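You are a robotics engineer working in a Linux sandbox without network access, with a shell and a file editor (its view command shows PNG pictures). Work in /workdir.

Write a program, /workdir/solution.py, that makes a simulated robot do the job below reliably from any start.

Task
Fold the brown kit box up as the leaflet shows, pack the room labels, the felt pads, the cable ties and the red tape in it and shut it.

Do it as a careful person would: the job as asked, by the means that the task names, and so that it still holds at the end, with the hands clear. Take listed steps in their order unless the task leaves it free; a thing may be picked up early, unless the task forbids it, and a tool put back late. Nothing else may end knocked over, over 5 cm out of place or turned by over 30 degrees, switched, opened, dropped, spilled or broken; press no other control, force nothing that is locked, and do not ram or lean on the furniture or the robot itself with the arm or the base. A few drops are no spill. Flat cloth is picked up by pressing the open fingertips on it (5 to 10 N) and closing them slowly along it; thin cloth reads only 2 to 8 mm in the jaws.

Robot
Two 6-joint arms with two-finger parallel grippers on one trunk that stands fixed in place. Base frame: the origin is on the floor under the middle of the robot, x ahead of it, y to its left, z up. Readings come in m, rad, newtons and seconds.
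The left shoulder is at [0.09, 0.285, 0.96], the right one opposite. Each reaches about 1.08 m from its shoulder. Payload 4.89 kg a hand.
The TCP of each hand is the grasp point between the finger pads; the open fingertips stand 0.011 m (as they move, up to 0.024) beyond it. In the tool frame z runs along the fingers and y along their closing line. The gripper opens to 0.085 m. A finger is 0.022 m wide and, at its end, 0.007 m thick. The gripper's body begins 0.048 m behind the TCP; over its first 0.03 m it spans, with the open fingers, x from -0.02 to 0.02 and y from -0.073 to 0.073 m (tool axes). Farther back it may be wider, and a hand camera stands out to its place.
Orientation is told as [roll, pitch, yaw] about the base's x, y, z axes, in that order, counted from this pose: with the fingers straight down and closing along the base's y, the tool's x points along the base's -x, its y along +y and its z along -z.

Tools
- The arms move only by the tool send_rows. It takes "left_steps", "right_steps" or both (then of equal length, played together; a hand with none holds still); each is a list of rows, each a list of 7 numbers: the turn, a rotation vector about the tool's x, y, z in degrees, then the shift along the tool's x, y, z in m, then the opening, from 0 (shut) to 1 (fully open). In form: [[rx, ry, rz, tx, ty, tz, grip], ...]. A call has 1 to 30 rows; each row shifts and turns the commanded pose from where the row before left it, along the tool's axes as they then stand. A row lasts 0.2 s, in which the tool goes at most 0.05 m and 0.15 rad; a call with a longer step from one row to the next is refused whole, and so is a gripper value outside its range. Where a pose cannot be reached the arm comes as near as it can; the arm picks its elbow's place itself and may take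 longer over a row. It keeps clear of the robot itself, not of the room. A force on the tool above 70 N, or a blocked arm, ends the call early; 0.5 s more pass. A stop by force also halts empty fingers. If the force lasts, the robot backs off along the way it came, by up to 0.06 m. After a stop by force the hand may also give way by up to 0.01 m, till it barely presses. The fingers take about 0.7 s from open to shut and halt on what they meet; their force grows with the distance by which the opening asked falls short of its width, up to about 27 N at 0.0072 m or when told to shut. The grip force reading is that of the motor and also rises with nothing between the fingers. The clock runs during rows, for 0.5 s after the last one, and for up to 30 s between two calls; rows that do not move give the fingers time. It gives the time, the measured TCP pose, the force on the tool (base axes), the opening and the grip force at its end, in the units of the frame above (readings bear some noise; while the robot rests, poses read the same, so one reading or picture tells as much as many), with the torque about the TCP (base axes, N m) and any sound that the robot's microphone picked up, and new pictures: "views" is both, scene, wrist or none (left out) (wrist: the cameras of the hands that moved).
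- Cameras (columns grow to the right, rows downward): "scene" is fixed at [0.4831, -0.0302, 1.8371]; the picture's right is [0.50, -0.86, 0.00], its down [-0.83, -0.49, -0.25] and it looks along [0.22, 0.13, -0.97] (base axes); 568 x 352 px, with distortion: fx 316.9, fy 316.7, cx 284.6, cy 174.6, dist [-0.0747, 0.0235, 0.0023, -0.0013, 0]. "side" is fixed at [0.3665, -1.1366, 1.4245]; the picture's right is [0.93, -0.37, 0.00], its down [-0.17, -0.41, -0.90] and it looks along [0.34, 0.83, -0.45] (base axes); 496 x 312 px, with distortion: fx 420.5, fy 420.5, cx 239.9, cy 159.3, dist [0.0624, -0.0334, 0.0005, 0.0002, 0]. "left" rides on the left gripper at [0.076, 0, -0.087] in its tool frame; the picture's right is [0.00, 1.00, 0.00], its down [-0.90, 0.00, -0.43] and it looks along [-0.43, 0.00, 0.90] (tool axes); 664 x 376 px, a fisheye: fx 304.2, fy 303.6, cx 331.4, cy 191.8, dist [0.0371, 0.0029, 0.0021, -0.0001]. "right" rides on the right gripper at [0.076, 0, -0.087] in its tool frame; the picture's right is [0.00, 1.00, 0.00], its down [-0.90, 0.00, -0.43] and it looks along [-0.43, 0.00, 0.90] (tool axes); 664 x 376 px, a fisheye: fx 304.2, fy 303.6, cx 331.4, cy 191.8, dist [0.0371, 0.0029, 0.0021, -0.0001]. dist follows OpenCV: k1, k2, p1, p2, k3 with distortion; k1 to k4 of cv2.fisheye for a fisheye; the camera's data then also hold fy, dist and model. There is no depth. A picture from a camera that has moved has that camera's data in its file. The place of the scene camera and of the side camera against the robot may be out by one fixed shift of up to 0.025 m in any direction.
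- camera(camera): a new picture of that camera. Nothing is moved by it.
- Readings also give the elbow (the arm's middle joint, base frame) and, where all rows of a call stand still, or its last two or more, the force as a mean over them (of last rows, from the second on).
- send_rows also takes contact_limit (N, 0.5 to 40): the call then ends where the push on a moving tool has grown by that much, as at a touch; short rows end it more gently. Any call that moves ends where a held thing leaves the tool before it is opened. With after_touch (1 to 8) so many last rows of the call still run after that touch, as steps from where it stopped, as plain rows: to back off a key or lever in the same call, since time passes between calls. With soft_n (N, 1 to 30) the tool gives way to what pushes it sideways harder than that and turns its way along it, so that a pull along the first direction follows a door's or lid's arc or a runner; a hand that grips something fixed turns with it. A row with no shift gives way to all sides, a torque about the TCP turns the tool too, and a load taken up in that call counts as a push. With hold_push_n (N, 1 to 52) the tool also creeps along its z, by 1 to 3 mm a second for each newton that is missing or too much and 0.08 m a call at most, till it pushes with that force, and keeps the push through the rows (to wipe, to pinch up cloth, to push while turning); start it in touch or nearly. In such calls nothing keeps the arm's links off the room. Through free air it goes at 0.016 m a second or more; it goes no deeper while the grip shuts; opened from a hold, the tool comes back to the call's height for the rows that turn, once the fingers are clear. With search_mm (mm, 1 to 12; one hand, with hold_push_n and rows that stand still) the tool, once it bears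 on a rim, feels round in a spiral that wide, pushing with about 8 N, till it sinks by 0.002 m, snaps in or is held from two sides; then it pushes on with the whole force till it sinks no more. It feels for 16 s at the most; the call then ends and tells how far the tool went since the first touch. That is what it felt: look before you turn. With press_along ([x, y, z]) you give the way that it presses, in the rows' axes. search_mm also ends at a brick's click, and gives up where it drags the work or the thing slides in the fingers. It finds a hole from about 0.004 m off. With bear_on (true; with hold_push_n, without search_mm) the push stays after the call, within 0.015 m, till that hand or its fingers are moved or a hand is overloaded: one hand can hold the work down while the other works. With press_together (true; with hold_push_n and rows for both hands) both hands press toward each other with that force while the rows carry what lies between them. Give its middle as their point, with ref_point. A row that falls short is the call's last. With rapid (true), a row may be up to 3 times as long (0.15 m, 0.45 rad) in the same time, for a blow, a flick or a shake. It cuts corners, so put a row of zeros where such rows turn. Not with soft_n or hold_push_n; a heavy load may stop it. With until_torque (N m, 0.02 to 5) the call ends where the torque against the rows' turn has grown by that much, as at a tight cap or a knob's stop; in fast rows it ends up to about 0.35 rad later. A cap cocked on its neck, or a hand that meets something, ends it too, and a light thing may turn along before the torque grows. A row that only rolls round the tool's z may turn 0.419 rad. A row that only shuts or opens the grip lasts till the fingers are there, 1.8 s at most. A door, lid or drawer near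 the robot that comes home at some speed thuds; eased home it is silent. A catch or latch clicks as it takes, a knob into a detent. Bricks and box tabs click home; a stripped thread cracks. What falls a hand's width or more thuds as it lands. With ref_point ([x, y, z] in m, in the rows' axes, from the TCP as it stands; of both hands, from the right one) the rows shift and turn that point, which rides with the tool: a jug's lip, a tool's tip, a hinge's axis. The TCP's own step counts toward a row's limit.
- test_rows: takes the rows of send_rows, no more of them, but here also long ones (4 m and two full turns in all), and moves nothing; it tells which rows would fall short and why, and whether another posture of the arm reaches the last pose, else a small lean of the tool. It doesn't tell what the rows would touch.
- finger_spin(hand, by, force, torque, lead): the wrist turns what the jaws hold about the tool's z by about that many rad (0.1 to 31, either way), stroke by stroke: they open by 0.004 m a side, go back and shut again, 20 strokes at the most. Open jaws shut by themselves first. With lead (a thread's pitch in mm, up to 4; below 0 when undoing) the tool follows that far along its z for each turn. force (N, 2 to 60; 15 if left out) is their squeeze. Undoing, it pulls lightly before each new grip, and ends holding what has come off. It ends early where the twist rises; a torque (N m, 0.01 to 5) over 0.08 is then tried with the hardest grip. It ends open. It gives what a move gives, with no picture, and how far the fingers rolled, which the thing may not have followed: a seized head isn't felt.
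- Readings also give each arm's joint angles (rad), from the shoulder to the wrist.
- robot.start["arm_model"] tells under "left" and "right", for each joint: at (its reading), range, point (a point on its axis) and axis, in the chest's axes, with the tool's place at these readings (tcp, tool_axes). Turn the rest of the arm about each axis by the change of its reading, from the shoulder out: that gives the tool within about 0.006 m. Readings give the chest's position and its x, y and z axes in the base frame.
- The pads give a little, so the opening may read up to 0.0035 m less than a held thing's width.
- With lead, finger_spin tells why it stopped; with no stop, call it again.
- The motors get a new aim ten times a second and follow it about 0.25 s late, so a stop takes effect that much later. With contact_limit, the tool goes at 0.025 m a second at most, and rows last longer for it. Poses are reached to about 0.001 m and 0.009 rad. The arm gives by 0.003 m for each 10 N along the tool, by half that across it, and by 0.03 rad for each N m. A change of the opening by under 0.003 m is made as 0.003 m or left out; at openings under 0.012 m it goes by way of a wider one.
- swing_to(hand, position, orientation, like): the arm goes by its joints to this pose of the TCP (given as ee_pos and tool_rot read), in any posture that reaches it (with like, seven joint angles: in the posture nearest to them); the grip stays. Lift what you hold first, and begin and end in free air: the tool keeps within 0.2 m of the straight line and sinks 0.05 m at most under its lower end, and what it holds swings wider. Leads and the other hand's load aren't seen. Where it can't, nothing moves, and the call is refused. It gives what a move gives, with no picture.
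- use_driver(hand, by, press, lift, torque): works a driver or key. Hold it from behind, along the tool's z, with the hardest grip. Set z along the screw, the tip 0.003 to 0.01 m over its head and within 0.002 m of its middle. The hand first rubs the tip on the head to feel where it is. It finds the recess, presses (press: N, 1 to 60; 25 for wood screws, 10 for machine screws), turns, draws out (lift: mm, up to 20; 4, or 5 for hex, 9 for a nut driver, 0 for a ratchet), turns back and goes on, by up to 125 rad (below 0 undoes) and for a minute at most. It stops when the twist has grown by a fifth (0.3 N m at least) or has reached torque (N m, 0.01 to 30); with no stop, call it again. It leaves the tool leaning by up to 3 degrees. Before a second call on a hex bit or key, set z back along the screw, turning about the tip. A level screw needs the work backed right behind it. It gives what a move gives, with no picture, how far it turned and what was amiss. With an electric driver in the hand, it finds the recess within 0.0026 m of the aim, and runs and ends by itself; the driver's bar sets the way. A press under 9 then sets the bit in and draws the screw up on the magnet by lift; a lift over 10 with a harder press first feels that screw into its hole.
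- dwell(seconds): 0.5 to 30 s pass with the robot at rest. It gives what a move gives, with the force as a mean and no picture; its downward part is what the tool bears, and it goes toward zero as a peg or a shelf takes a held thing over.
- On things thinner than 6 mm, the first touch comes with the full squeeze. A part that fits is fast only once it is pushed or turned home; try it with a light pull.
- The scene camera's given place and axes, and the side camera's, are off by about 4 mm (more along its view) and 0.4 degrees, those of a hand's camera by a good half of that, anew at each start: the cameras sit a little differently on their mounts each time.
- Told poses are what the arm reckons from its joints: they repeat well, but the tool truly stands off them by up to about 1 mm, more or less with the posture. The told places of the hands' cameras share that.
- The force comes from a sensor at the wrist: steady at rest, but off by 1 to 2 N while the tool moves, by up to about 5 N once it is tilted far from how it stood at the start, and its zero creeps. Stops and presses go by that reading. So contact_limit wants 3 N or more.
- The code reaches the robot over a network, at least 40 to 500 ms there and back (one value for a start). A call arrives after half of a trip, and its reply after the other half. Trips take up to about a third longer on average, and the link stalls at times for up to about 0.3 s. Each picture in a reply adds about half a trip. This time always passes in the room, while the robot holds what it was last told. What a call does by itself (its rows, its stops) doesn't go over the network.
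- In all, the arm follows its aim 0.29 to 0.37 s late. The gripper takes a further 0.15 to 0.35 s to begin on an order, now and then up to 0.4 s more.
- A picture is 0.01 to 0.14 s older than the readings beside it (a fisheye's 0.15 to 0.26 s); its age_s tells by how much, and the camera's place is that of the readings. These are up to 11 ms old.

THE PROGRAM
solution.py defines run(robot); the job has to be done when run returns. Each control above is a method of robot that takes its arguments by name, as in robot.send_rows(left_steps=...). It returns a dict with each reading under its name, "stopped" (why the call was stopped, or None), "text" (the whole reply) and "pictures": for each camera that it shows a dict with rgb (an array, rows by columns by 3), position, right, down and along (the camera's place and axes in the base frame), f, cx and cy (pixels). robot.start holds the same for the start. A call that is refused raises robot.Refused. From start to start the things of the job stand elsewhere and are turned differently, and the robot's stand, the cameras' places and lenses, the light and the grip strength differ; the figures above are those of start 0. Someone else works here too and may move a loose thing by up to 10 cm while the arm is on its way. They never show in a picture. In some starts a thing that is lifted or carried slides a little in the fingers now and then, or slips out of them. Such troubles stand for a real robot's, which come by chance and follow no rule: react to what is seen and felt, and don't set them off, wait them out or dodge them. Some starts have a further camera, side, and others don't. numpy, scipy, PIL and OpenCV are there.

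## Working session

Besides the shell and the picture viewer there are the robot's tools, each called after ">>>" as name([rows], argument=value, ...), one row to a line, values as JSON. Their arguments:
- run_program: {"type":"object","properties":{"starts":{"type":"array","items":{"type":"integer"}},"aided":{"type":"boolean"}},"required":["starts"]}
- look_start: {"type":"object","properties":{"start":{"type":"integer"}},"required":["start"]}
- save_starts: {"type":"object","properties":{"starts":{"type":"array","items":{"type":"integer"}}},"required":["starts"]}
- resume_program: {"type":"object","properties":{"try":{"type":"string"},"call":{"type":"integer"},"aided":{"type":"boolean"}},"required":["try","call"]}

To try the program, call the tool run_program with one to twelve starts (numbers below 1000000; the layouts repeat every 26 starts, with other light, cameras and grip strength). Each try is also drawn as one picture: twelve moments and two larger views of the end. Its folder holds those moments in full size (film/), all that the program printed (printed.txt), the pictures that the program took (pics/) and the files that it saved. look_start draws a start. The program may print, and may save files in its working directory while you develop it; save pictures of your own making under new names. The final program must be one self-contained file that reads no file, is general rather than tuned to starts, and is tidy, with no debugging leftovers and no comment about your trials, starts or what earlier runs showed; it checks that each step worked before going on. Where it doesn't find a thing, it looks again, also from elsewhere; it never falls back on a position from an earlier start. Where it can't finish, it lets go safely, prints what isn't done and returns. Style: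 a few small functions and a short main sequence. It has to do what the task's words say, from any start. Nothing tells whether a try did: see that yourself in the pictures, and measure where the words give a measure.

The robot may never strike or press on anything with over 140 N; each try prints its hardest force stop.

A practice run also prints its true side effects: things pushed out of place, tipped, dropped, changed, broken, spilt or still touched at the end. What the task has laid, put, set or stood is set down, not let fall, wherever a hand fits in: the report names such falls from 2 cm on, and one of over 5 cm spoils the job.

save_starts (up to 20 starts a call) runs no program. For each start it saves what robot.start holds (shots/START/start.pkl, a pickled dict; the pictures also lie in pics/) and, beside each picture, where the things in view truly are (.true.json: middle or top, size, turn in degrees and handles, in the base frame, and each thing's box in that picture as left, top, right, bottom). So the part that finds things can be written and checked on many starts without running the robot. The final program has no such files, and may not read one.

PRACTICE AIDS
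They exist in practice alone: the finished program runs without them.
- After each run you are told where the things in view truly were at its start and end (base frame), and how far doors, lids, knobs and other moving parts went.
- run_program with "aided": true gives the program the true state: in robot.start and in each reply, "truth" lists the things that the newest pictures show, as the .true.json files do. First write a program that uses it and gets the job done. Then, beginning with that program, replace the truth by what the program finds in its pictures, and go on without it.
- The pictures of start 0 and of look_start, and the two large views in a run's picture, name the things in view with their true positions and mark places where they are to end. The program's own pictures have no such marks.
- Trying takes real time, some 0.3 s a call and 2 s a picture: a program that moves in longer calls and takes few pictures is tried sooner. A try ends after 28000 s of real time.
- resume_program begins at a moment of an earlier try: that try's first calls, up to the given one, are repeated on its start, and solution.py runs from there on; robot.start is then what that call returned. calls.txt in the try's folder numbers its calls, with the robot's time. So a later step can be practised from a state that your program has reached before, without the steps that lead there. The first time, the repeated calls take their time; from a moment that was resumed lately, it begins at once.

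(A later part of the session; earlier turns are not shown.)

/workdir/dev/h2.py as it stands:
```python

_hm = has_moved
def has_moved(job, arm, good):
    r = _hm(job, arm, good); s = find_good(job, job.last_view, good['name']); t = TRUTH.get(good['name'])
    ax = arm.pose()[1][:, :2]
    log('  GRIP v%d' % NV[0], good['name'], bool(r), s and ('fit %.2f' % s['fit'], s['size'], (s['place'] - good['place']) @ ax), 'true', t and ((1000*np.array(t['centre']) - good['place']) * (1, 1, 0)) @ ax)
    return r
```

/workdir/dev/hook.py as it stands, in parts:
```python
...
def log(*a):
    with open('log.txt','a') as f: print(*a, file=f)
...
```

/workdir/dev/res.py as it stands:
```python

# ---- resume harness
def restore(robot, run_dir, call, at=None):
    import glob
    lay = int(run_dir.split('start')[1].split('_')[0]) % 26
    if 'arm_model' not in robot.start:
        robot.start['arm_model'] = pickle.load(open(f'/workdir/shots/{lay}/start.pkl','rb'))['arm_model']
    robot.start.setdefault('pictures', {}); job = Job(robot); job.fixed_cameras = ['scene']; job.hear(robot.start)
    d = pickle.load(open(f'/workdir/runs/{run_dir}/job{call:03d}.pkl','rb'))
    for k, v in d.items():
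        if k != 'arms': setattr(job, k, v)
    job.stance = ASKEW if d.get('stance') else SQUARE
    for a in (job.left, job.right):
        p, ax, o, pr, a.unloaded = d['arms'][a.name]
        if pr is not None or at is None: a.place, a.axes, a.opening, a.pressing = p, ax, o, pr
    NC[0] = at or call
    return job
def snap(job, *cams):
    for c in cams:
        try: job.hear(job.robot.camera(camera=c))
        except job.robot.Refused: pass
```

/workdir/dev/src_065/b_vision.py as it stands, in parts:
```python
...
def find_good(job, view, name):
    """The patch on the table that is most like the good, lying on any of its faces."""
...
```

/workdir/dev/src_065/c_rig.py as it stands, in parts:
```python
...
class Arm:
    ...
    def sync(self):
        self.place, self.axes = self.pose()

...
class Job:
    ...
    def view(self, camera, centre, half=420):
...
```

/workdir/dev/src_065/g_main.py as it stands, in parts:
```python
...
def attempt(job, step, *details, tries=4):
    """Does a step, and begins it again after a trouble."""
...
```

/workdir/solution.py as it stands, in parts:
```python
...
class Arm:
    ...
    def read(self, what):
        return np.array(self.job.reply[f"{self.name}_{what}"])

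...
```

>>> run_program(starts=[322,4033,307,214], aided=true)

```text
start 322: the program ran to its end; ended at 850 s after 296 calls; force stops 0; side effects: none; picture: runs/068_start322/film.png
truly, at the start (base frame, m): brown kit box middle [0.83, -0.028, 0.741], turned 156.0 degrees; room labels middle [0.879, 0.352, 0.753], turned -80.0 degrees; brown kit box inside top [0.829, -0.03, 0.743], turned 156.0 degrees; felt pads middle [0.82, 0.288, 0.754], turned -88.0 degrees; cable ties middle [0.688, 0.312, 0.753], turned -81.0 degrees; red tape middle [0.751, 0.345, 0.753], turned -83.0 degrees; brown kit box right lid wing middle [0.634, -0.19, 0.741], turned to 0.0 degrees (shut 90.0, open 0.0); brown kit box right back ear middle [0.671, -0.081, 0.741], turned to 0.0 degrees (shut 90.0, open 0.0); brown kit box lid middle [0.739, -0.232, 0.741], turned to 0.0 degrees (shut 90.0, open 0.0); brown kit box back wall middle [0.783, -0.133, 0.741], turned to -0.0 degrees (shut 90.0, open 0.0); brown kit box lid flap middle [0.697, -0.328, 0.741], turned to 0.0 degrees (shut 90.0, open 0.0); brown kit box right side middle [0.716, 0.022, 0.741], turned to 0.0 degrees (shut 90.0, open 0.0); brown kit box left lid wing middle [0.841, -0.282, 0.741], turned to 0.0 degrees (shut 90.0, open 0.0); goods tray middle [0.788, 0.315, 0.746], turned -83.0 degrees; brown kit box left back ear middle [0.897, -0.181, 0.741], turned to 0.0 degrees (shut 90.0, open 0.0); brown kit box right front ear middle [0.762, 0.125, 0.741], turned to -0.0 degrees (shut 90.0, open 0.0)
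truly, at the end (base frame, m): brown kit box middle [0.711, -0.04, 0.741], turned 179.0 degrees; room labels middle [0.671, -0.068, 0.752], turned 0.0 degrees; brown kit box inside top [0.711, -0.041, 0.743], turned 179.0 degrees; felt pads middle [0.75, -0.067, 0.753], turned -1.0 degrees; cable ties middle [0.672, -0.01, 0.752], turned -1.0 degrees; red tape middle [0.747, -0.008, 0.752], turned 133.0 degrees; brown kit box right lid wing middle [0.619, -0.041, 0.775], turned to 90.5 degrees (shut 90.0, open 0.0); brown kit box wall top middle [0.713, 0.044, 0.797], turned to 89.0 degrees (shut 90.0, open 0.0); brown kit box right side middle [0.614, -0.038, 0.769], turned to 89.3 degrees (shut 90.0, open 0.0); brown kit box lid middle [0.711, -0.047, 0.796], turned to 92.5 degrees (shut 90.0, open 0.0); brown kit box right front ear middle [0.645, 0.045, 0.769], turned to 89.6 degrees (shut 90.0, open 0.0); brown kit box lid flap middle [0.713, 0.036, 0.773], turned to 86.1 degrees (shut 90.0, open 0.0); brown kit box inner wall middle [0.713, 0.041, 0.77], turned to 91.4 degrees (shut 90.0, open 0.0); brown kit box front wall middle [0.713, 0.047, 0.769], turned to 89.5 degrees (shut 90.0, open 0.0); brown kit box right back ear middle [0.642, -0.122, 0.769], turned to 89.5 degrees (shut 90.0, open 0.0); brown kit box back wall middle [0.709, -0.127, 0.769], turned to 87.7 degrees (shut 90.0, open 0.0)
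truly, parts that move: brown kit box right lid wing turns from 90 (shut) to 0 (open) degrees: 0 at the start, 0 to 152.8 on the way, 90.5 at the end; brown kit box right back ear turns from 90 (shut) to 0 (open) degrees: 0 at the start, -25.7 to 146.3 on the way, 89.5 at the end; brown kit box lid turns from 90 (shut) to 0 (open) degrees: 0 at the start, -1.1 to 92.5 on the way, 92.5 at the end; brown kit box back wall turns from 90 (shut) to 0 (open) degrees: -0 at the start, -0 to 90.5 on the way, 87.7 at the end; brown kit box lid flap turns from 90 (shut) to 0 (open) degrees: 0 at the start, -1.4 to 106.9 on the way, 86.1 at the end; brown kit box right side turns from 90 (shut) to 0 (open) degrees: 0 at the start, 0 to 145.5 on the way, 89.3 at the end; brown kit box left lid wing turns from 90 (shut) to 0 (open) degrees: 0 at the start, 0 to 151.2 on the way, 89.6 at the end; brown kit box left back ear turns from 90 (shut) to 0 (open) degrees: 0 at the start, -23.8 to 147.7 on the way, 89.5 at the end
The box is folded, packed and shut.

start 4033: the program ran to its end; ended at 1017 s after 354 calls; force stops 0; side effects: none; picture: runs/068_start4033/film.png
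truly, at the start (base frame, m): brown kit box middle [0.459, -0.62, 0.741], turned 159.0 degrees; room labels middle [0.696, -0.392, 0.753], turned 145.0 degrees; brown kit box inside top [0.459, -0.622, 0.743], turned 159.0 degrees; felt pads middle [0.694, -0.305, 0.754], turned 137.0 degrees; cable ties middle [0.804, -0.229, 0.753], turned 144.0 degrees; red tape middle [0.782, -0.297, 0.753], turned 142.0 degrees; brown kit box right front ear middle [0.384, -0.471, 0.741], turned to -0.0 degrees (shut 90.0, open 0.0); brown kit box right side middle [0.343, -0.576, 0.741], turned to 0.0 degrees (shut 90.0, open 0.0); brown kit box front wall middle [0.5, -0.513, 0.741], turned to -0.0 degrees (shut 90.0, open 0.0); brown kit box wall top middle [0.511, -0.485, 0.741], turned to -0.0 degrees (shut 90.0, open 0.0); brown kit box inner wall middle [0.522, -0.456, 0.741], turned to -0.0 degrees (shut 90.0, open 0.0); brown kit box right back ear middle [0.303, -0.681, 0.741], turned to 0.0 degrees (shut 90.0, open 0.0); brown kit box back wall middle [0.419, -0.727, 0.741], turned to -0.0 degrees (shut 90.0, open 0.0); brown kit box left front ear middle [0.615, -0.559, 0.741], turned to -0.0 degrees (shut 90.0, open 0.0); brown kit box left side middle [0.575, -0.664, 0.741], turned to 0.0 degrees (shut 90.0, open 0.0); goods tray middle [0.734, -0.301, 0.746], turned 142.0 degrees
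truly, at the end (base frame, m): brown kit box middle [0.525, -0.483, 0.741], turned 136.0 degrees; room labels middle [0.477, -0.476, 0.752], turned 137.0 degrees; brown kit box inside top [0.524, -0.484, 0.743], turned 136.0 degrees; felt pads middle [0.536, -0.528, 0.753], turned 136.0 degrees; cable ties middle [0.518, -0.435, 0.752], turned 136.0 degrees; red tape middle [0.575, -0.481, 0.752], turned 2.0 degrees; brown kit box right lid wing middle [0.456, -0.422, 0.774], turned to 90.2 degrees (shut 90.0, open 0.0); brown kit box wall top middle [0.583, -0.423, 0.797], turned to 87.3 degrees (shut 90.0, open 0.0); brown kit box right side middle [0.455, -0.416, 0.769], turned to 89.4 degrees (shut 90.0, open 0.0); brown kit box lid middle [0.52, -0.488, 0.796], turned to 92.7 degrees (shut 90.0, open 0.0); brown kit box right front ear middle [0.534, -0.376, 0.769], turned to 89.6 degrees (shut 90.0, open 0.0); brown kit box lid flap middle [0.578, -0.428, 0.772], turned to 85.8 degrees (shut 90.0, open 0.0); brown kit box inner wall middle [0.581, -0.425, 0.77], turned to 93.1 degrees (shut 90.0, open 0.0); brown kit box front wall middle [0.585, -0.42, 0.769], turned to 89.5 degrees (shut 90.0, open 0.0); brown kit box right back ear middle [0.419, -0.496, 0.769], turned to 89.5 degrees (shut 90.0, open 0.0); brown kit box back wall middle [0.465, -0.546, 0.769], turned to 87.7 degrees (shut 90.0, open 0.0)
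truly, parts that move: brown kit box right front ear turns from 90 (shut) to 0 (open) degrees: -0 at the start, -27.9 to 145.8 on the way, 89.6 at the end; brown kit box right side turns from 90 (shut) to 0 (open) degrees: 0 at the start, 0 to 146.9 on the way, 89.4 at the end; brown kit box front wall turns from 90 (shut) to 0 (open) degrees: -0 at the start, -0.1 to 90.5 on the way, 89.5 at the end; brown kit box wall top turns from 90 (shut) to 0 (open) degrees: -0 at the start, -1.3 to 90.3 on the way, 87.3 at the end; brown kit box inner wall turns from 90 (shut) to 0 (open) degrees: -0 at the start, -0 to 124.4 on the way, 93.1 at the end; brown kit box right back ear turns from 90 (shut) to 0 (open) degrees: 0 at the start, -27.9 to 147.7 on the way, 89.5 at the end; brown kit box back wall turns from 90 (shut) to 0 (open) degrees: -0 at the start, -0.2 to 90.5 on the way, 87.7 at the end; brown kit box left front ear turns from 90 (shut) to 0 (open) degrees: -0 at the start, -27.9 to 147.2 on the way, 89.6 at the end
The box is folded, packed and shut.

start 307: the program ran to its end; ended at 913 s after 325 calls; force stops 0; side effects: none; picture: runs/068_start307/film.png
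truly, at the start (base frame, m): brown kit box middle [0.765, 0.047, 0.741], turned 180.0 degrees; room labels middle [0.913, 0.394, 0.753], turned -79.0 degrees; brown kit box inside top [0.765, 0.045, 0.743], turned 180.0 degrees; felt pads middle [0.855, 0.33, 0.754], turned -87.0 degrees; cable ties middle [0.722, 0.352, 0.753], turned -80.0 degrees; red tape middle [0.785, 0.386, 0.753], turned -82.0 degrees; brown kit box right back ear middle [0.641, -0.066, 0.741], turned to 0.0 degrees (shut 90.0, open 0.0); brown kit box back wall middle [0.765, -0.067, 0.741], turned to -0.0 degrees (shut 90.0, open 0.0); brown kit box right lid wing middle [0.652, -0.18, 0.741], turned to 0.0 degrees (shut 90.0, open 0.0); brown kit box right side middle [0.641, 0.047, 0.741], turned to -0.0 degrees (shut 90.0, open 0.0); brown kit box lid middle [0.765, -0.176, 0.741], turned to 0.0 degrees (shut 90.0, open 0.0); brown kit box left back ear middle [0.889, -0.066, 0.741], turned to 0.0 degrees (shut 90.0, open 0.0); brown kit box lid flap middle [0.765, -0.281, 0.741], turned to 0.0 degrees (shut 90.0, open 0.0); brown kit box right front ear middle [0.641, 0.159, 0.741], turned to -0.0 degrees (shut 90.0, open 0.0); brown kit box left lid wing middle [0.879, -0.18, 0.741], turned to 0.0 degrees (shut 90.0, open 0.0); brown kit box front wall middle [0.765, 0.161, 0.741], turned to -0.0 degrees (shut 90.0, open 0.0)
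truly, at the end (base frame, m): brown kit box middle [0.732, -0.041, 0.741], turned 179.0 degrees; room labels middle [0.692, -0.07, 0.752], turned 0.0 degrees; brown kit box inside top [0.732, -0.043, 0.743], turned 179.0 degrees; felt pads middle [0.769, -0.069, 0.753], turned -1.0 degrees; cable ties middle [0.692, -0.012, 0.752], turned -1.0 degrees; red tape middle [0.766, -0.009, 0.752], turned -110.0 degrees; brown kit box right lid wing middle [0.64, -0.043, 0.775], turned to 90.5 degrees (shut 90.0, open 0.0); brown kit box right side middle [0.635, -0.039, 0.769], turned to 89.3 degrees (shut 90.0, open 0.0); brown kit box wall top middle [0.733, 0.042, 0.797], turned to 87.9 degrees (shut 90.0, open 0.0); brown kit box lid middle [0.732, -0.048, 0.796], turned to 92.4 degrees (shut 90.0, open 0.0); brown kit box right front ear middle [0.666, 0.043, 0.769], turned to 89.6 degrees (shut 90.0, open 0.0); brown kit box lid flap middle [0.733, 0.034, 0.773], turned to 86.1 degrees (shut 90.0, open 0.0); brown kit box inner wall middle [0.733, 0.039, 0.77], turned to 92.6 degrees (shut 90.0, open 0.0); brown kit box front wall middle [0.733, 0.046, 0.769], turned to 89.5 degrees (shut 90.0, open 0.0); brown kit box right back ear middle [0.663, -0.123, 0.769], turned to 89.5 degrees (shut 90.0, open 0.0); brown kit box back wall middle [0.73, -0.129, 0.769], turned to 87.7 degrees (shut 90.0, open 0.0)
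truly, parts that move: brown kit box right back ear turns from 90 (shut) to 0 (open) degrees: 0 at the start, -27.5 to 147.1 on the way, 89.5 at the end; brown kit box back wall turns from 90 (shut) to 0 (open) degrees: -0 at the start, -0 to 90.5 on the way, 87.7 at the end; brown kit box right lid wing turns from 90 (shut) to 0 (open) degrees: 0 at the start, 0 to 152.5 on the way, 90.5 at the end; brown kit box right side turns from 90 (shut) to 0 (open) degrees: -0 at the start, -0 to 146.2 on the way, 89.3 at the end; brown kit box lid turns from 90 (shut) to 0 (open) degrees: 0 at the start, -1.8 to 92.4 on the way, 92.4 at the end; brown kit box left back ear turns from 90 (shut) to 0 (open) degrees: 0 at the start, -25.8 to 145.1 on the way, 89.5 at the end; brown kit box lid flap turns from 90 (shut) to 0 (open) degrees: 0 at the start, -1.3 to 105.7 on the way, 86.1 at the end; brown kit box right front ear turns from 90 (shut) to 0 (open) degrees: -0 at the start, -27.6 to 148.4 on the way, 89.6 at the end
The box is folded, packed and shut.

start 214: the program ran to its end; ended at 852 s after 303 calls; force stops 0; side effects: none; picture: runs/068_start214/film.png
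truly, at the start (base frame, m): brown kit box middle [0.823, -0.036, 0.741], turned 156.0 degrees; room labels middle [0.702, 0.484, 0.753], turned 11.0 degrees; brown kit box inside top [0.823, -0.037, 0.743], turned 156.0 degrees; felt pads middle [0.765, 0.425, 0.754], turned 3.0 degrees; cable ties middle [0.743, 0.293, 0.753], turned 10.0 degrees; red tape middle [0.709, 0.356, 0.753], turned 8.0 degrees; brown kit box right back ear middle [0.664, -0.089, 0.741], turned to 0.0 degrees (shut 90.0, open 0.0); brown kit box right lid wing middle [0.628, -0.198, 0.741], turned to 0.0 degrees (shut 90.0, open 0.0); brown kit box right side middle [0.71, 0.014, 0.741], turned to 0.0 degrees (shut 90.0, open 0.0); goods tray middle [0.739, 0.393, 0.746], turned 8.0 degrees; brown kit box back wall middle [0.777, -0.141, 0.741], turned to -0.0 degrees (shut 90.0, open 0.0); brown kit box right front ear middle [0.755, 0.117, 0.741], turned to -0.0 degrees (shut 90.0, open 0.0); brown kit box lid middle [0.733, -0.24, 0.741], turned to 0.0 degrees (shut 90.0, open 0.0); brown kit box lid flap middle [0.691, -0.336, 0.741], turned to 0.0 degrees (shut 90.0, open 0.0); brown kit box front wall middle [0.869, 0.069, 0.741], turned to -0.0 degrees (shut 90.0, open 0.0)
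truly, at the end (base frame, m): brown kit box middle [0.702, -0.03, 0.741], turned -179.0 degrees; room labels middle [0.664, -0.061, 0.752], turned 0.0 degrees; brown kit box inside top [0.702, -0.031, 0.743], turned -179.0 degrees; felt pads middle [0.742, -0.057, 0.753], turned 0.0 degrees; cable ties middle [0.664, -0.003, 0.752], turned 1.0 degrees; red tape middle [0.736, 0.003, 0.752], turned -13.0 degrees; brown kit box right lid wing middle [0.61, -0.034, 0.775], turned to 90.3 degrees (shut 90.0, open 0.0); brown kit box wall top middle [0.701, 0.054, 0.797], turned to 88.8 degrees (shut 90.0, open 0.0); brown kit box right side middle [0.605, -0.031, 0.769], turned to 89.3 degrees (shut 90.0, open 0.0); brown kit box lid middle [0.702, -0.037, 0.796], turned to 92.5 degrees (shut 90.0, open 0.0); brown kit box right front ear middle [0.633, 0.053, 0.769], turned to 89.6 degrees (shut 90.0, open 0.0); brown kit box lid flap middle [0.701, 0.046, 0.773], turned to 86.1 degrees (shut 90.0, open 0.0); brown kit box inner wall middle [0.701, 0.05, 0.77], turned to 91.6 degrees (shut 90.0, open 0.0); brown kit box front wall middle [0.701, 0.057, 0.769], turned to 89.5 degrees (shut 90.0, open 0.0); brown kit box right back ear middle [0.635, -0.114, 0.769], turned to 89.5 degrees (shut 90.0, open 0.0); brown kit box back wall middle [0.703, -0.117, 0.769], turned to 87.7 degrees (shut 90.0, open 0.0)
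truly, parts that move: brown kit box right back ear turns from 90 (shut) to 0 (open) degrees: 0 at the start, -27.9 to 146.4 on the way, 89.5 at the end; brown kit box right lid wing turns from 90 (shut) to 0 (open) degrees: 0 at the start, 0 to 152.4 on the way, 90.3 at the end; brown kit box right side turns from 90 (shut) to 0 (open) degrees: 0 at the start, 0 to 146.6 on the way, 89.3 at the end; brown kit box back wall turns from 90 (shut) to 0 (open) degrees: -0 at the start, -0 to 90.5 on the way, 87.7 at the end; brown kit box right front ear turns from 90 (shut) to 0 (open) degrees: -0 at the start, -27.9 to 147.3 on the way, 89.6 at the end; brown kit box lid turns from 90 (shut) to 0 (open) degrees: 0 at the start, -1 to 92.5 on the way, 92.5 at the end; brown kit box lid flap turns from 90 (shut) to 0 (open) degrees: 0 at the start, -1 to 106.7 on the way, 86.1 at the end; brown kit box front wall turns from 90 (shut) to 0 (open) degrees: -0 at the start, -0.1 to 90.6 on the way, 89.5 at the end
The box is folded, packed and shut.
```

```bash
cd /workdir && cp dev/clean_065.py solution.py; for d in runs/068_*; do echo $d; grep -h "GRIP\|TROUBLE" $d/log.txt; done
```

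```text
runs/068_start214
  GRIP v32 felt pads False ('fit 0.97', (55, 45, 20), array([-0.4,  0.5])) true [0.1 1.8]
  GRIP v35 red tape False ('fit 0.98', (54, 54, 19), array([ 0.4, -0.1])) true [2.4 0.4]
  GRIP v38 room labels False ('fit 0.97', (70, 45, 18), array([ 0.1, -0.2])) true [-0.1  0.9]
  GRIP v41 cable ties False ('fit 0.96', (80, 30, 18), array([0.7, 0.1])) true [-0.6  1.4]
runs/068_start307
  GRIP v32 felt pads False ('fit 0.98', (55, 45, 20), array([-1.7,  0.9])) true [-0.5  2. ]
  GRIP v35 red tape False ('fit 0.93', (54, 54, 19), array([-0.8,  0.3])) true [-0.3  0.7]
  GRIP v41 room labels False ('fit 0.94', (70, 45, 18), array([-0.3,  0.5])) true [-0.1  0.9]
  GRIP v47 cable ties False ('fit 0.96', (80, 30, 18), array([0.8, 0.4])) true [-0.2  1.1]
runs/068_start322
  GRIP v32 felt pads False ('fit 0.97', (55, 45, 20), array([-0.6,  1.1])) true [1.9 0. ]
  GRIP v35 red tape False ('fit 0.97', (54, 54, 19), array([-1.2,  1. ])) true [-1.3  2.1]
  GRIP v38 room labels False ('fit 0.95', (70, 45, 18), array([-0.4,  0.3])) true [ 2.3 -0.9]
  GRIP v41 cable ties False ('fit 0.96', (80, 30, 18), array([0.3, 0.2])) true [ 1.8 -0.3]
runs/068_start4033
  GRIP v39 felt pads False ('fit 0.98', (55, 45, 20), array([-0.1,  0.5])) true [ 0.4 -0.5]
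  GRIP v42 red tape False ('fit 0.99', (54, 54, 19), array([0.1, 0.5])) true [ 1.9 -0.6]
  GRIP v45 room labels False ('fit 0.98', (70, 45, 18), array([0.7, 0. ])) true [ 1.1 -1.3]
  GRIP v48 cable ties False ('fit 0.97', (80, 30, 18), array([0.5, 0.2])) true [-0.1 -1.4]
```

```bash
cd /workdir && grep -n "pack\|open_lid" runs/068_start322/log.txt; ls runs/068_start322/job*; cat > dev/r3.py <<'E'
def run(robot):
    import glob
    call = [int(l.split()[0][1:]) for l in open('/workdir/runs/068_start322/log.txt') if 'pack felt' in l][0]
    job = restore(robot, '068_start322', call, at=218)
    job.left.sync(); job.right.sync()
    real = globals()['hover']
    def first(job, arm, name):
        globals()['hover'] = real
        g = job.goods[name] = find_good(job, job.view(arm.name, arm.place, 220), name)
        return g
    globals()['hover'] = first
    attempt(job, pack, 'felt pads')
E
dev/mk dev/res.py dev/h2.py dev/r3.py
```

```text
40:c201 t602 open_lid
43:c216 t653 pack felt pads
47:c227 t679 pack red tape
51:c238 t710 pack room labels
55:c249 t735 pack cable ties
runs/068_start322/job020.pkl
runs/068_start322/job037.pkl
runs/068_start322/job061.pkl
runs/068_start322/job071.pkl
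runs/068_start322/job081.pkl
runs/068_start322/job102.pkl
runs/068_start322/job112.pkl
runs/068_start322/job122.pkl
runs/068_start322/job153.pkl
runs/068_start322/job179.pkl
runs/068_start322/job188.pkl
runs/068_start322/job195.pkl
runs/068_start322/job201.pkl
runs/068_start322/job216.pkl
runs/068_start322/job227.pkl
runs/068_start322/job238.pkl
runs/068_start322/job249.pkl
runs/068_start322/job260.pkl
runs/068_start322/job262.pkl
runs/068_start322/job296.pkl
```

>>> resume_program(try="066_start322", call=218, aided=true)

```text
start 322: the program ran to its end; ended at 727 s after 30 calls; force stops 0; side effects: none; picture: runs/069_start322/film.png
truly, at the start (base frame, m): brown kit box middle [0.83, -0.028, 0.741], turned 156.0 degrees; room labels middle [0.879, 0.352, 0.753], turned -80.0 degrees; brown kit box inside top [0.829, -0.03, 0.743], turned 156.0 degrees; felt pads middle [0.82, 0.288, 0.754], turned -88.0 degrees; cable ties middle [0.688, 0.312, 0.753], turned -81.0 degrees; red tape middle [0.751, 0.345, 0.753], turned -83.0 degrees; brown kit box right lid wing middle [0.634, -0.19, 0.741], turned to 0.0 degrees (shut 90.0, open 0.0); brown kit box right back ear middle [0.671, -0.081, 0.741], turned to 0.0 degrees (shut 90.0, open 0.0); brown kit box lid middle [0.739, -0.232, 0.741], turned to 0.0 degrees (shut 90.0, open 0.0); brown kit box back wall middle [0.783, -0.133, 0.741], turned to -0.0 degrees (shut 90.0, open 0.0); brown kit box lid flap middle [0.697, -0.328, 0.741], turned to 0.0 degrees (shut 90.0, open 0.0); brown kit box right side middle [0.716, 0.022, 0.741], turned to 0.0 degrees (shut 90.0, open 0.0); brown kit box left lid wing middle [0.841, -0.282, 0.741], turned to 0.0 degrees (shut 90.0, open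 0.0); goods tray middle [0.788, 0.315, 0.746], turned -83.0 degrees; brown kit box left back ear middle [0.897, -0.181, 0.741], turned to 0.0 degrees (shut 90.0, open 0.0); brown kit box right front ear middle [0.762, 0.125, 0.741], turned to -0.0 degrees (shut 90.0, open 0.0)
truly, at the end (base frame, m): brown kit box middle [0.71, -0.04, 0.741], turned 179.0 degrees; room labels middle [0.879, 0.352, 0.753], turned -79.0 degrees; brown kit box inside top [0.71, -0.041, 0.743], turned 179.0 degrees; felt pads middle [0.748, -0.067, 0.753], turned -1.0 degrees; cable ties middle [0.688, 0.312, 0.753], turned -81.0 degrees; red tape middle [0.751, 0.345, 0.753], turned -83.0 degrees; brown kit box left back ear middle [0.776, -0.126, 0.769], turned to 85.6 degrees (shut 90.0, open 0.0); brown kit box left side middle [0.807, -0.041, 0.769], turned to 89.2 degrees (shut 90.0, open 0.0); brown kit box left lid wing middle [0.799, -0.195, 0.862], turned to 90.5 degrees (shut 90.0, open 0.0); brown kit box wall top middle [0.712, 0.044, 0.797], turned to 87.8 degrees (shut 90.0, open 0.0); brown kit box back wall middle [0.708, -0.147, 0.76], turned to 41.7 degrees (shut 90.0, open 0.0); brown kit box lid middle [0.707, -0.21, 0.848], turned to 16.8 degrees (shut 90.0, open 0.0); brown kit box inner wall middle [0.712, 0.04, 0.77], turned to 91.5 degrees (shut 90.0, open 0.0); brown kit box right back ear middle [0.641, -0.123, 0.769], turned to 86.8 degrees (shut 90.0, open 0.0); brown kit box front wall middle [0.712, 0.047, 0.769], turned to 89.5 degrees (shut 90.0, open 0.0); brown kit box right side middle [0.613, -0.038, 0.769], turned to 89.2 degrees (shut 90.0, open 0.0)
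truly, parts that move: brown kit box right lid wing turns from 90 (shut) to 0 (open) degrees: 0 at the start, 0 to 91 on the way, 91 at the end; brown kit box right back ear turns from 90 (shut) to 0 (open) degrees: 0 at the start, 0 to 86.8 on the way, 86.8 at the end; brown kit box lid turns from 90 (shut) to 0 (open) degrees: 0 at the start, 0 to 16.8 on the way, 16.8 at the end; brown kit box back wall turns from 90 (shut) to 0 (open) degrees: -0 at the start, -0 to 41.7 on the way, 41.7 at the end; brown kit box lid flap turns from 90 (shut) to 0 (open) degrees: 0 at the start, 0 to 57.6 on the way, 57.6 at the end; brown kit box right side turns from 90 (shut) to 0 (open) degrees: 0 at the start, 0 to 89.2 on the way, 89.2 at the end; brown kit box left lid wing turns from 90 (shut) to 0 (open) degrees: 0 at the start, 0 to 90.5 on the way, 90.5 at the end; brown kit box left back ear turns from 90 (shut) to 0 (open) degrees: 0 at the start, 0 to 85.6 on the way, 85.6 at the end
pack felt pads: moved since the last look
```

```bash
cd /workdir && cp dev/clean_065.py solution.py; cat runs/069_start322/log.txt
```

```text
c218 t663 pack felt pads
  GRIP v2 felt pads True ('fit 0.94', (55, 45, 20), array([30.6,  3.1])) true [32.8  2.7]
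  TROUBLE c222 Trouble('moved since the last look')
c224 t673 pack felt pads
  v4 felt pads (55, 45, 20) fit 0.90 box [-108.1 -359.4] [ 0.1 -2.3] -0.3778063103081877 0
  GRIP v5 felt pads False ('fit 0.97', (55, 45, 20), array([-0.2,  0.7])) true [ 2.3 -0.1]
  v7 felt pads (55, 45, 20) fit 0.96 box [-103.8 -341.2] [ 1.6 -1.5] -0.6965145614563966 0
  GRIP v8 felt pads False ('fit 0.97', (55, 45, 20), array([-0. , -0.3])) true [1.5 1.6]
  v9 felt pads (55, 45, 20) fit 0.91 box [-39.2  26.3] [-0.5 -1. ] -1.1856248507860556 0
```

```bash
cd /workdir && cut -c1-110 runs/069_start322/moves.txt | sed -n 5,16p; cat src/[a-z]_*.py > solution.py && cp solution.py dev/clean_070.py && python3 -c "import ast;ast.parse(open('solution.py').read())" && grep -n "pickle\|open(\|truth" solution.py; sed -n '/^def has_moved/,/^def check_goods/p' solution.py; ls runs | sed 's/.*start//' | sed 's/_.*//' | sort -n | uniq | tail -22 | tr '\n' ' '
```

```text
c225 t676 l hover:1214<hover:1413 e [ 0 -1  0] F [ 0.6 -0.7 -0.4] w69.3 g0  K2 [0.71, -0.04, 0.741] 179.0 0 FL
c227 t678 l hover:1214<hover:1413 e [0 1 0] F [-0.7 -0.2 -0.1] w69.3 g0  K2 [0.71, -0.04, 0.741] 179.0 0 FLAP=
c229 t681 l carry_good:1247<pack:1283 e [0 0 0] F [-0.9 -1.   0.2] w66.5 g0  K2 [0.71, -0.04, 0.741] 179.0 0 F
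c230 t684 l carry_good:1248<pack:1283 e [0 0 0] F [-0.7 -0.3  2.5] w66.8 g0  K2 [0.71, -0.04, 0.741] 179.0 0 F
c232 t689 l nudge_good:1267<pack:1284 e [-1  0 -1] F [-0.6 -0.5 -0.4] w46.5 g30  K2 [0.71, -0.04, 0.741] 179.0
c233 t693 l nudge_good:1268<pack:1284 e [0 0 0] F [-0.6 -0.3  1.5] w46.5 g31  K2 [0.71, -0.04, 0.741] 179.0 0 
c234 t695 l nudge_good:1271<pack:1284 e [-1  0  1] F [0.1 0.5 3. ] w46.5 g31  K2 [0.71, -0.04, 0.741] 179.0 0 
c235 t697 l nudge_good:1272<pack:1284 e [-1  0  0] F [-0.7 -0.6 -0.5] w46.5 g31  K2 [0.71, -0.04, 0.741] 179.0
c236 t702 l hover:1214<hover:1413 e [0 0 0] F [ 0.2 -0.7  0.2] w69.3 g0  K2 [0.71, -0.04, 0.741] 179.0 0 FLAP=
c238 t707 l hover:1214<hover:1413 e [0 0 0] F [-0.2 -0.6 -0.7] w69.3 g0  K2 [0.71, -0.04, 0.741] 179.0 0 FLAP=
c240 t709 l carry_good:1247<pack:1283 e [ 0  0 -1] F [ 0.1 -0.7  0.3] w66.0 g0  K2 [0.71, -0.04, 0.741] 179.0 
c241 t713 l carry_good:1248<pack:1283 e [0 0 0] F [-0.2 -0.3  0. ] w66.0 g0  K2 [0.71, -0.04, 0.741] 179.0 0 F
def has_moved(job, arm, good):
    """Whether a good now shows in another place. The less of it shows, the less exact that place is."""
    seen = find_good(job, job.view(arm.name, good["place"], 220), good["name"])
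    return seen and np.linalg.norm(seen["place"] - good["place"]) > 8 + (1 - seen["fit"]) * good["size"][0] / 2


def carry_good(job, arm, good):
    """Takes a good to its place in the box. Returns whether the fingers had room to take it."""
    name, width = good["name"], good["size"][1]
    x, y, turn = SLOTS[name]
    grip = grip_over(job, arm, good, 7, min(width + 22, 85))
    pitch = -np.degrees(np.arcsin(grip[1][2, 0]))

    def put(z, opening):
        return *job.at((x, y, z), rot(Z, turn) @ rot(Y, pitch) @ DOWN, width)[:2], opening

    arm.travel(grip_over(job, arm, good, 70, grip[2]))
    blocked = arm.move([grip], step=5, contact_limit=8)
    require(not has_moved(job, arm, good), "moved since the last look")
    if blocked:
        return False
    arm.move(stay(5, 0))
    require(abs(arm.width() - width) < 5, "not between the fingers")
    del job.goods[name]
    job.lifted.add(name)
    arm.travel(put(40, 0), clear=100, carrying=True)
    arm.move([put(8, 0)], step=4, contact_limit=4, carrying=True)
    require(arm.width() > width - 8, "slipped from the fingers")
    arm.move(stay(4, width + 9) + [put(110, None)])
    job.lifted.discard(name)
    job.goods[name] = {**good, "place": job.point((x, y, 0)) * (1, 1, 0), "yaw": job.state["yaw"] + turn}
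    return True


def nudge_good(job, arm, good):
    """Slides a good out of a tight place, with the fingertips pressed on its top."""
    arm.travel(grip_over(job, arm, {**good, "yaw": good["yaw"] + 90}, 70, 30), clear=0)
    require(arm.move([(arm.place - 70 * Z, None, None)], step=4, contact_limit=3), "not felt under the fingertips")
    way = (job.point((0, 0, 0)) - good["place"]) * (1, 1, 0)
    start = arm.place - Z
    arm.move([(start, None, None), (start + 22 * way / np.linalg.norm(way), None, None)] + stay(1), step=5)
    arm.back_out()


def pack(job, name):
    """A good that has slipped into the box is taken up again and set down, if the fingers have room."""
    arm = job.packer()
    for _ in range(5):
        good = hover(job, arm, name)
        if is_packed(job, good) and name not in job.lifted:
            return
        job.lifted.discard(name)
        if not carry_good(job, arm, good) and not is_packed(job, good):
            nudge_good(job, arm, good)
    raise Trouble(f"{name} not in the box")


def check_goods(job):
314 315 316 317 318 319 320 321 322 323 324 325 1000 1001 4010 4011 4020 4028 4033 77777 123456 999983 
```

>>> run_program(starts=[520,521,522,523,524,525,526,527,528,529,530,531])

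```text
start 520: the program ran to its end; ended at 816 s after 296 calls; force stops 0; side effects: none; picture: runs/070_start520/film.png
truly, at the start (base frame, m): brown kit box middle [0.773, -0.065, 0.741], turned 152.0 degrees; room labels middle [0.895, 0.31, 0.753], turned -87.0 degrees; brown kit box inside top [0.772, -0.066, 0.743], turned 152.0 degrees; felt pads middle [0.828, 0.255, 0.754], turned -95.0 degrees; cable ties middle [0.7, 0.295, 0.753], turned -88.0 degrees; red tape middle [0.767, 0.32, 0.753], turned -90.0 degrees; brown kit box right back ear middle [0.61, -0.105, 0.741], turned to 0.0 degrees (shut 90.0, open 0.0); brown kit box right side middle [0.663, -0.006, 0.741], turned to 0.0 degrees (shut 90.0, open 0.0); brown kit box right lid wing middle [0.565, -0.21, 0.741], turned to 0.0 degrees (shut 90.0, open 0.0); brown kit box back wall middle [0.718, -0.165, 0.741], turned to -0.0 degrees (shut 90.0, open 0.0); brown kit box lid middle [0.666, -0.261, 0.741], turned to -0.0 degrees (shut 90.0, open 0.0); brown kit box right front ear middle [0.717, 0.093, 0.741], turned to -0.0 degrees (shut 90.0, open 0.0); goods tray middle [0.8, 0.285, 0.746], turned -90.0 degrees; brown kit box front wall middle [0.827, 0.036, 0.741], turned to -0.0 degrees (shut 90.0, open 0.0); brown kit box lid flap middle [0.617, -0.353, 0.741], turned to 0.0 degrees (shut 90.0, open 0.0); brown kit box left back ear middle [0.828, -0.223, 0.741], turned to 0.0 degrees (shut 90.0, open 0.0)
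truly, at the end (base frame, m): brown kit box middle [0.705, -0.046, 0.741], turned 180.0 degrees; room labels middle [0.666, -0.076, 0.752], turned 0.0 degrees; brown kit box inside top [0.705, -0.048, 0.743], turned 180.0 degrees; felt pads middle [0.744, -0.074, 0.753], turned 0.0 degrees; cable ties middle [0.666, -0.017, 0.752], turned 0.0 degrees; red tape middle [0.74, -0.012, 0.752], turned -136.0 degrees; brown kit box right lid wing middle [0.613, -0.05, 0.775], turned to 89.8 degrees (shut 90.0, open 0.0); brown kit box wall top middle [0.705, 0.037, 0.797], turned to 88.9 degrees (shut 90.0, open 0.0); brown kit box right side middle [0.608, -0.046, 0.769], turned to 89.3 degrees (shut 90.0, open 0.0); brown kit box lid middle [0.705, -0.053, 0.796], turned to 92.4 degrees (shut 90.0, open 0.0); brown kit box right front ear middle [0.637, 0.037, 0.769], turned to 89.6 degrees (shut 90.0, open 0.0); brown kit box lid flap middle [0.705, 0.03, 0.773], turned to 86.1 degrees (shut 90.0, open 0.0); brown kit box inner wall middle [0.705, 0.034, 0.77], turned to 91.6 degrees (shut 90.0, open 0.0); brown kit box front wall middle [0.705, 0.041, 0.769], turned to 89.5 degrees (shut 90.0, open 0.0); brown kit box right back ear middle [0.637, -0.13, 0.769], turned to 89.5 degrees (shut 90.0, open 0.0); brown kit box back wall middle [0.705, -0.134, 0.769], turned to 87.7 degrees (shut 90.0, open 0.0)
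truly, parts that move: brown kit box right back ear turns from 90 (shut) to 0 (open) degrees: 0 at the start, -27.6 to 146.8 on the way, 89.5 at the end; brown kit box right side turns from 90 (shut) to 0 (open) degrees: 0 at the start, 0 to 146.2 on the way, 89.3 at the end; brown kit box right lid wing turns from 90 (shut) to 0 (open) degrees: 0 at the start, 0 to 151.7 on the way, 89.8 at the end; brown kit box back wall turns from 90 (shut) to 0 (open) degrees: -0 at the start, -0.1 to 90.5 on the way, 87.7 at the end; brown kit box lid turns from 90 (shut) to 0 (open) degrees: -0 at the start, -1.3 to 92.5 on the way, 92.4 at the end; brown kit box right front ear turns from 90 (shut) to 0 (open) degrees: -0 at the start, -27.6 to 147.3 on the way, 89.6 at the end; brown kit box front wall turns from 90 (shut) to 0 (open) degrees: -0 at the start, -0.1 to 90.8 on the way, 89.5 at the end; brown kit box lid flap turns from 90 (shut) to 0 (open) degrees: 0 at the start, -1.1 to 106.7 on the way, 86.1 at the end
The box is folded, packed and shut.

start 521: the program ran to its end; ended at 866 s after 307 calls; force stops 0; side effects: none; picture: runs/070_start521/film.png
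truly, at the start (base frame, m): brown kit box middle [0.831, 0.005, 0.741], turned 179.0 degrees; room labels middle [0.89, 0.394, 0.753], turned -89.0 degrees; brown kit box inside top [0.831, 0.004, 0.743], turned 179.0 degrees; felt pads middle [0.821, 0.341, 0.754], turned -97.0 degrees; cable ties middle [0.694, 0.386, 0.753], turned -90.0 degrees; red tape middle [0.762, 0.408, 0.753], turned -92.0 degrees; goods tray middle [0.794, 0.372, 0.746], turned -92.0 degrees; brown kit box right back ear middle [0.706, -0.106, 0.741], turned to 0.0 degrees (shut 90.0, open 0.0); brown kit box right side middle [0.707, 0.007, 0.741], turned to 0.0 degrees (shut 90.0, open 0.0); brown kit box right lid wing middle [0.715, -0.22, 0.741], turned to 0.0 degrees (shut 90.0, open 0.0); brown kit box right front ear middle [0.708, 0.119, 0.741], turned to -0.0 degrees (shut 90.0, open 0.0); brown kit box back wall middle [0.83, -0.109, 0.741], turned to -0.0 degrees (shut 90.0, open 0.0); brown kit box inner wall middle [0.833, 0.181, 0.741], turned to -0.0 degrees (shut 90.0, open 0.0); brown kit box lid middle [0.828, -0.218, 0.741], turned to 0.0 degrees (shut 90.0, open 0.0); brown kit box wall top middle [0.832, 0.151, 0.741], turned to -0.0 degrees (shut 90.0, open 0.0)
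truly, at the end (base frame, m): brown kit box middle [0.709, -0.039, 0.741], turned 179.0 degrees; room labels middle [0.669, -0.067, 0.752], turned -1.0 degrees; brown kit box inside top [0.708, -0.041, 0.743], turned 179.0 degrees; felt pads middle [0.748, -0.066, 0.753], turned 178.0 degrees; cable ties middle [0.671, -0.009, 0.752], turned -1.0 degrees; red tape middle [0.744, -0.006, 0.752], turned 127.0 degrees; brown kit box right lid wing middle [0.617, -0.041, 0.775], turned to 90.9 degrees (shut 90.0, open 0.0); brown kit box right side middle [0.612, -0.037, 0.769], turned to 89.3 degrees (shut 90.0, open 0.0); brown kit box wall top middle [0.71, 0.044, 0.797], turned to 89.0 degrees (shut 90.0, open 0.0); brown kit box lid middle [0.708, -0.046, 0.796], turned to 92.5 degrees (shut 90.0, open 0.0); brown kit box right front ear middle [0.643, 0.046, 0.769], turned to 89.6 degrees (shut 90.0, open 0.0); brown kit box lid flap middle [0.71, 0.037, 0.773], turned to 86.1 degrees (shut 90.0, open 0.0); brown kit box inner wall middle [0.71, 0.041, 0.77], turned to 91.4 degrees (shut 90.0, open 0.0); brown kit box front wall middle [0.71, 0.048, 0.769], turned to 89.5 degrees (shut 90.0, open 0.0); brown kit box right back ear middle [0.639, -0.121, 0.769], turned to 89.5 degrees (shut 90.0, open 0.0); brown kit box back wall middle [0.707, -0.127, 0.769], turned to 87.7 degrees (shut 90.0, open 0.0)
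truly, parts that move: brown kit box right back ear turns from 90 (shut) to 0 (open) degrees: 0 at the start, -27.9 to 147.4 on the way, 89.5 at the end; brown kit box right side turns from 90 (shut) to 0 (open) degrees: 0 at the start, 0 to 146.7 on the way, 89.3 at the end; brown kit box right lid wing turns from 90 (shut) to 0 (open) degrees: 0 at the start, 0 to 153.5 on the way, 90.9 at the end; brown kit box right front ear turns from 90 (shut) to 0 (open) degrees: -0 at the start, -27.9 to 147.1 on the way, 89.6 at the end; brown kit box back wall turns from 90 (shut) to 0 (open) degrees: -0 at the start, -0.1 to 90.5 on the way, 87.7 at the end; brown kit box inner wall turns from 90 (shut) to 0 (open) degrees: -0 at the start, -0 to 125.6 on the way, 91.4 at the end; brown kit box lid turns from 90 (shut) to 0 (open) degrees: 0 at the start, -1 to 92.5 on the way, 92.5 at the end; brown kit box wall top turns from 90 (shut) to 0 (open) degrees: -0 at the start, -0.7 to 90.7 on the way, 89 at the end
The box is folded, packed and shut.

start 522: the program ran to its end; ended at 910 s after 308 calls; force stops 0; side effects: none; picture: runs/070_start522/film.png
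truly, at the start (base frame, m): brown kit box middle [0.763, -0.087, 0.741], turned 165.0 degrees; room labels middle [0.864, 0.357, 0.753], turned -81.0 degrees; brown kit box inside top [0.762, -0.089, 0.743], turned 165.0 degrees; felt pads middle [0.803, 0.295, 0.754], turned -89.0 degrees; cable ties middle [0.672, 0.322, 0.753], turned -82.0 degrees; red tape middle [0.736, 0.353, 0.753], turned -84.0 degrees; brown kit box right back ear middle [0.613, -0.163, 0.741], turned to 0.0 degrees (shut 90.0, open 0.0); brown kit box right side middle [0.643, -0.054, 0.741], turned to 0.0 degrees (shut 90.0, open 0.0); brown kit box right lid wing middle [0.593, -0.276, 0.741], turned to 0.0 degrees (shut 90.0, open 0.0); brown kit box back wall middle [0.732, -0.197, 0.741], turned to -0.0 degrees (shut 90.0, open 0.0); goods tray middle [0.772, 0.322, 0.746], turned -84.0 degrees; brown kit box lid middle [0.703, -0.302, 0.741], turned to 0.0 degrees (shut 90.0, open 0.0); brown kit box right front ear middle [0.673, 0.054, 0.741], turned to -0.0 degrees (shut 90.0, open 0.0); brown kit box lid flap middle [0.675, -0.403, 0.741], turned to 0.0 degrees (shut 90.0, open 0.0); brown kit box front wall middle [0.793, 0.023, 0.741], turned to -0.0 degrees (shut 90.0, open 0.0); brown kit box left back ear middle [0.852, -0.229, 0.741], turned to 0.0 degrees (shut 90.0, open 0.0)
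truly, at the end (base frame, m): brown kit box middle [0.708, -0.036, 0.741], turned 180.0 degrees; room labels middle [0.669, -0.066, 0.752], turned -1.0 degrees; brown kit box inside top [0.708, -0.038, 0.743], turned 180.0 degrees; felt pads middle [0.746, -0.065, 0.753], turned 0.0 degrees; cable ties middle [0.671, -0.008, 0.752], turned 0.0 degrees; red tape middle [0.743, -0.004, 0.752], turned 148.0 degrees; brown kit box right lid wing middle [0.617, -0.039, 0.775], turned to 91.4 degrees (shut 90.0, open 0.0); brown kit box right side middle [0.612, -0.035, 0.769], turned to 89.3 degrees (shut 90.0, open 0.0); brown kit box wall top middle [0.709, 0.047, 0.797], turned to 89.3 degrees (shut 90.0, open 0.0); brown kit box lid middle [0.708, -0.043, 0.796], turned to 92.4 degrees (shut 90.0, open 0.0); brown kit box right front ear middle [0.642, 0.048, 0.769], turned to 89.6 degrees (shut 90.0, open 0.0); brown kit box lid flap middle [0.709, 0.04, 0.773], turned to 86.1 degrees (shut 90.0, open 0.0); brown kit box inner wall middle [0.709, 0.044, 0.769], turned to 91.1 degrees (shut 90.0, open 0.0); brown kit box front wall middle [0.709, 0.051, 0.769], turned to 89.5 degrees (shut 90.0, open 0.0); brown kit box right back ear middle [0.64, -0.119, 0.769], turned to 89.5 degrees (shut 90.0, open 0.0); brown kit box back wall middle [0.708, -0.124, 0.769], turned to 87.7 degrees (shut 90.0, open 0.0)
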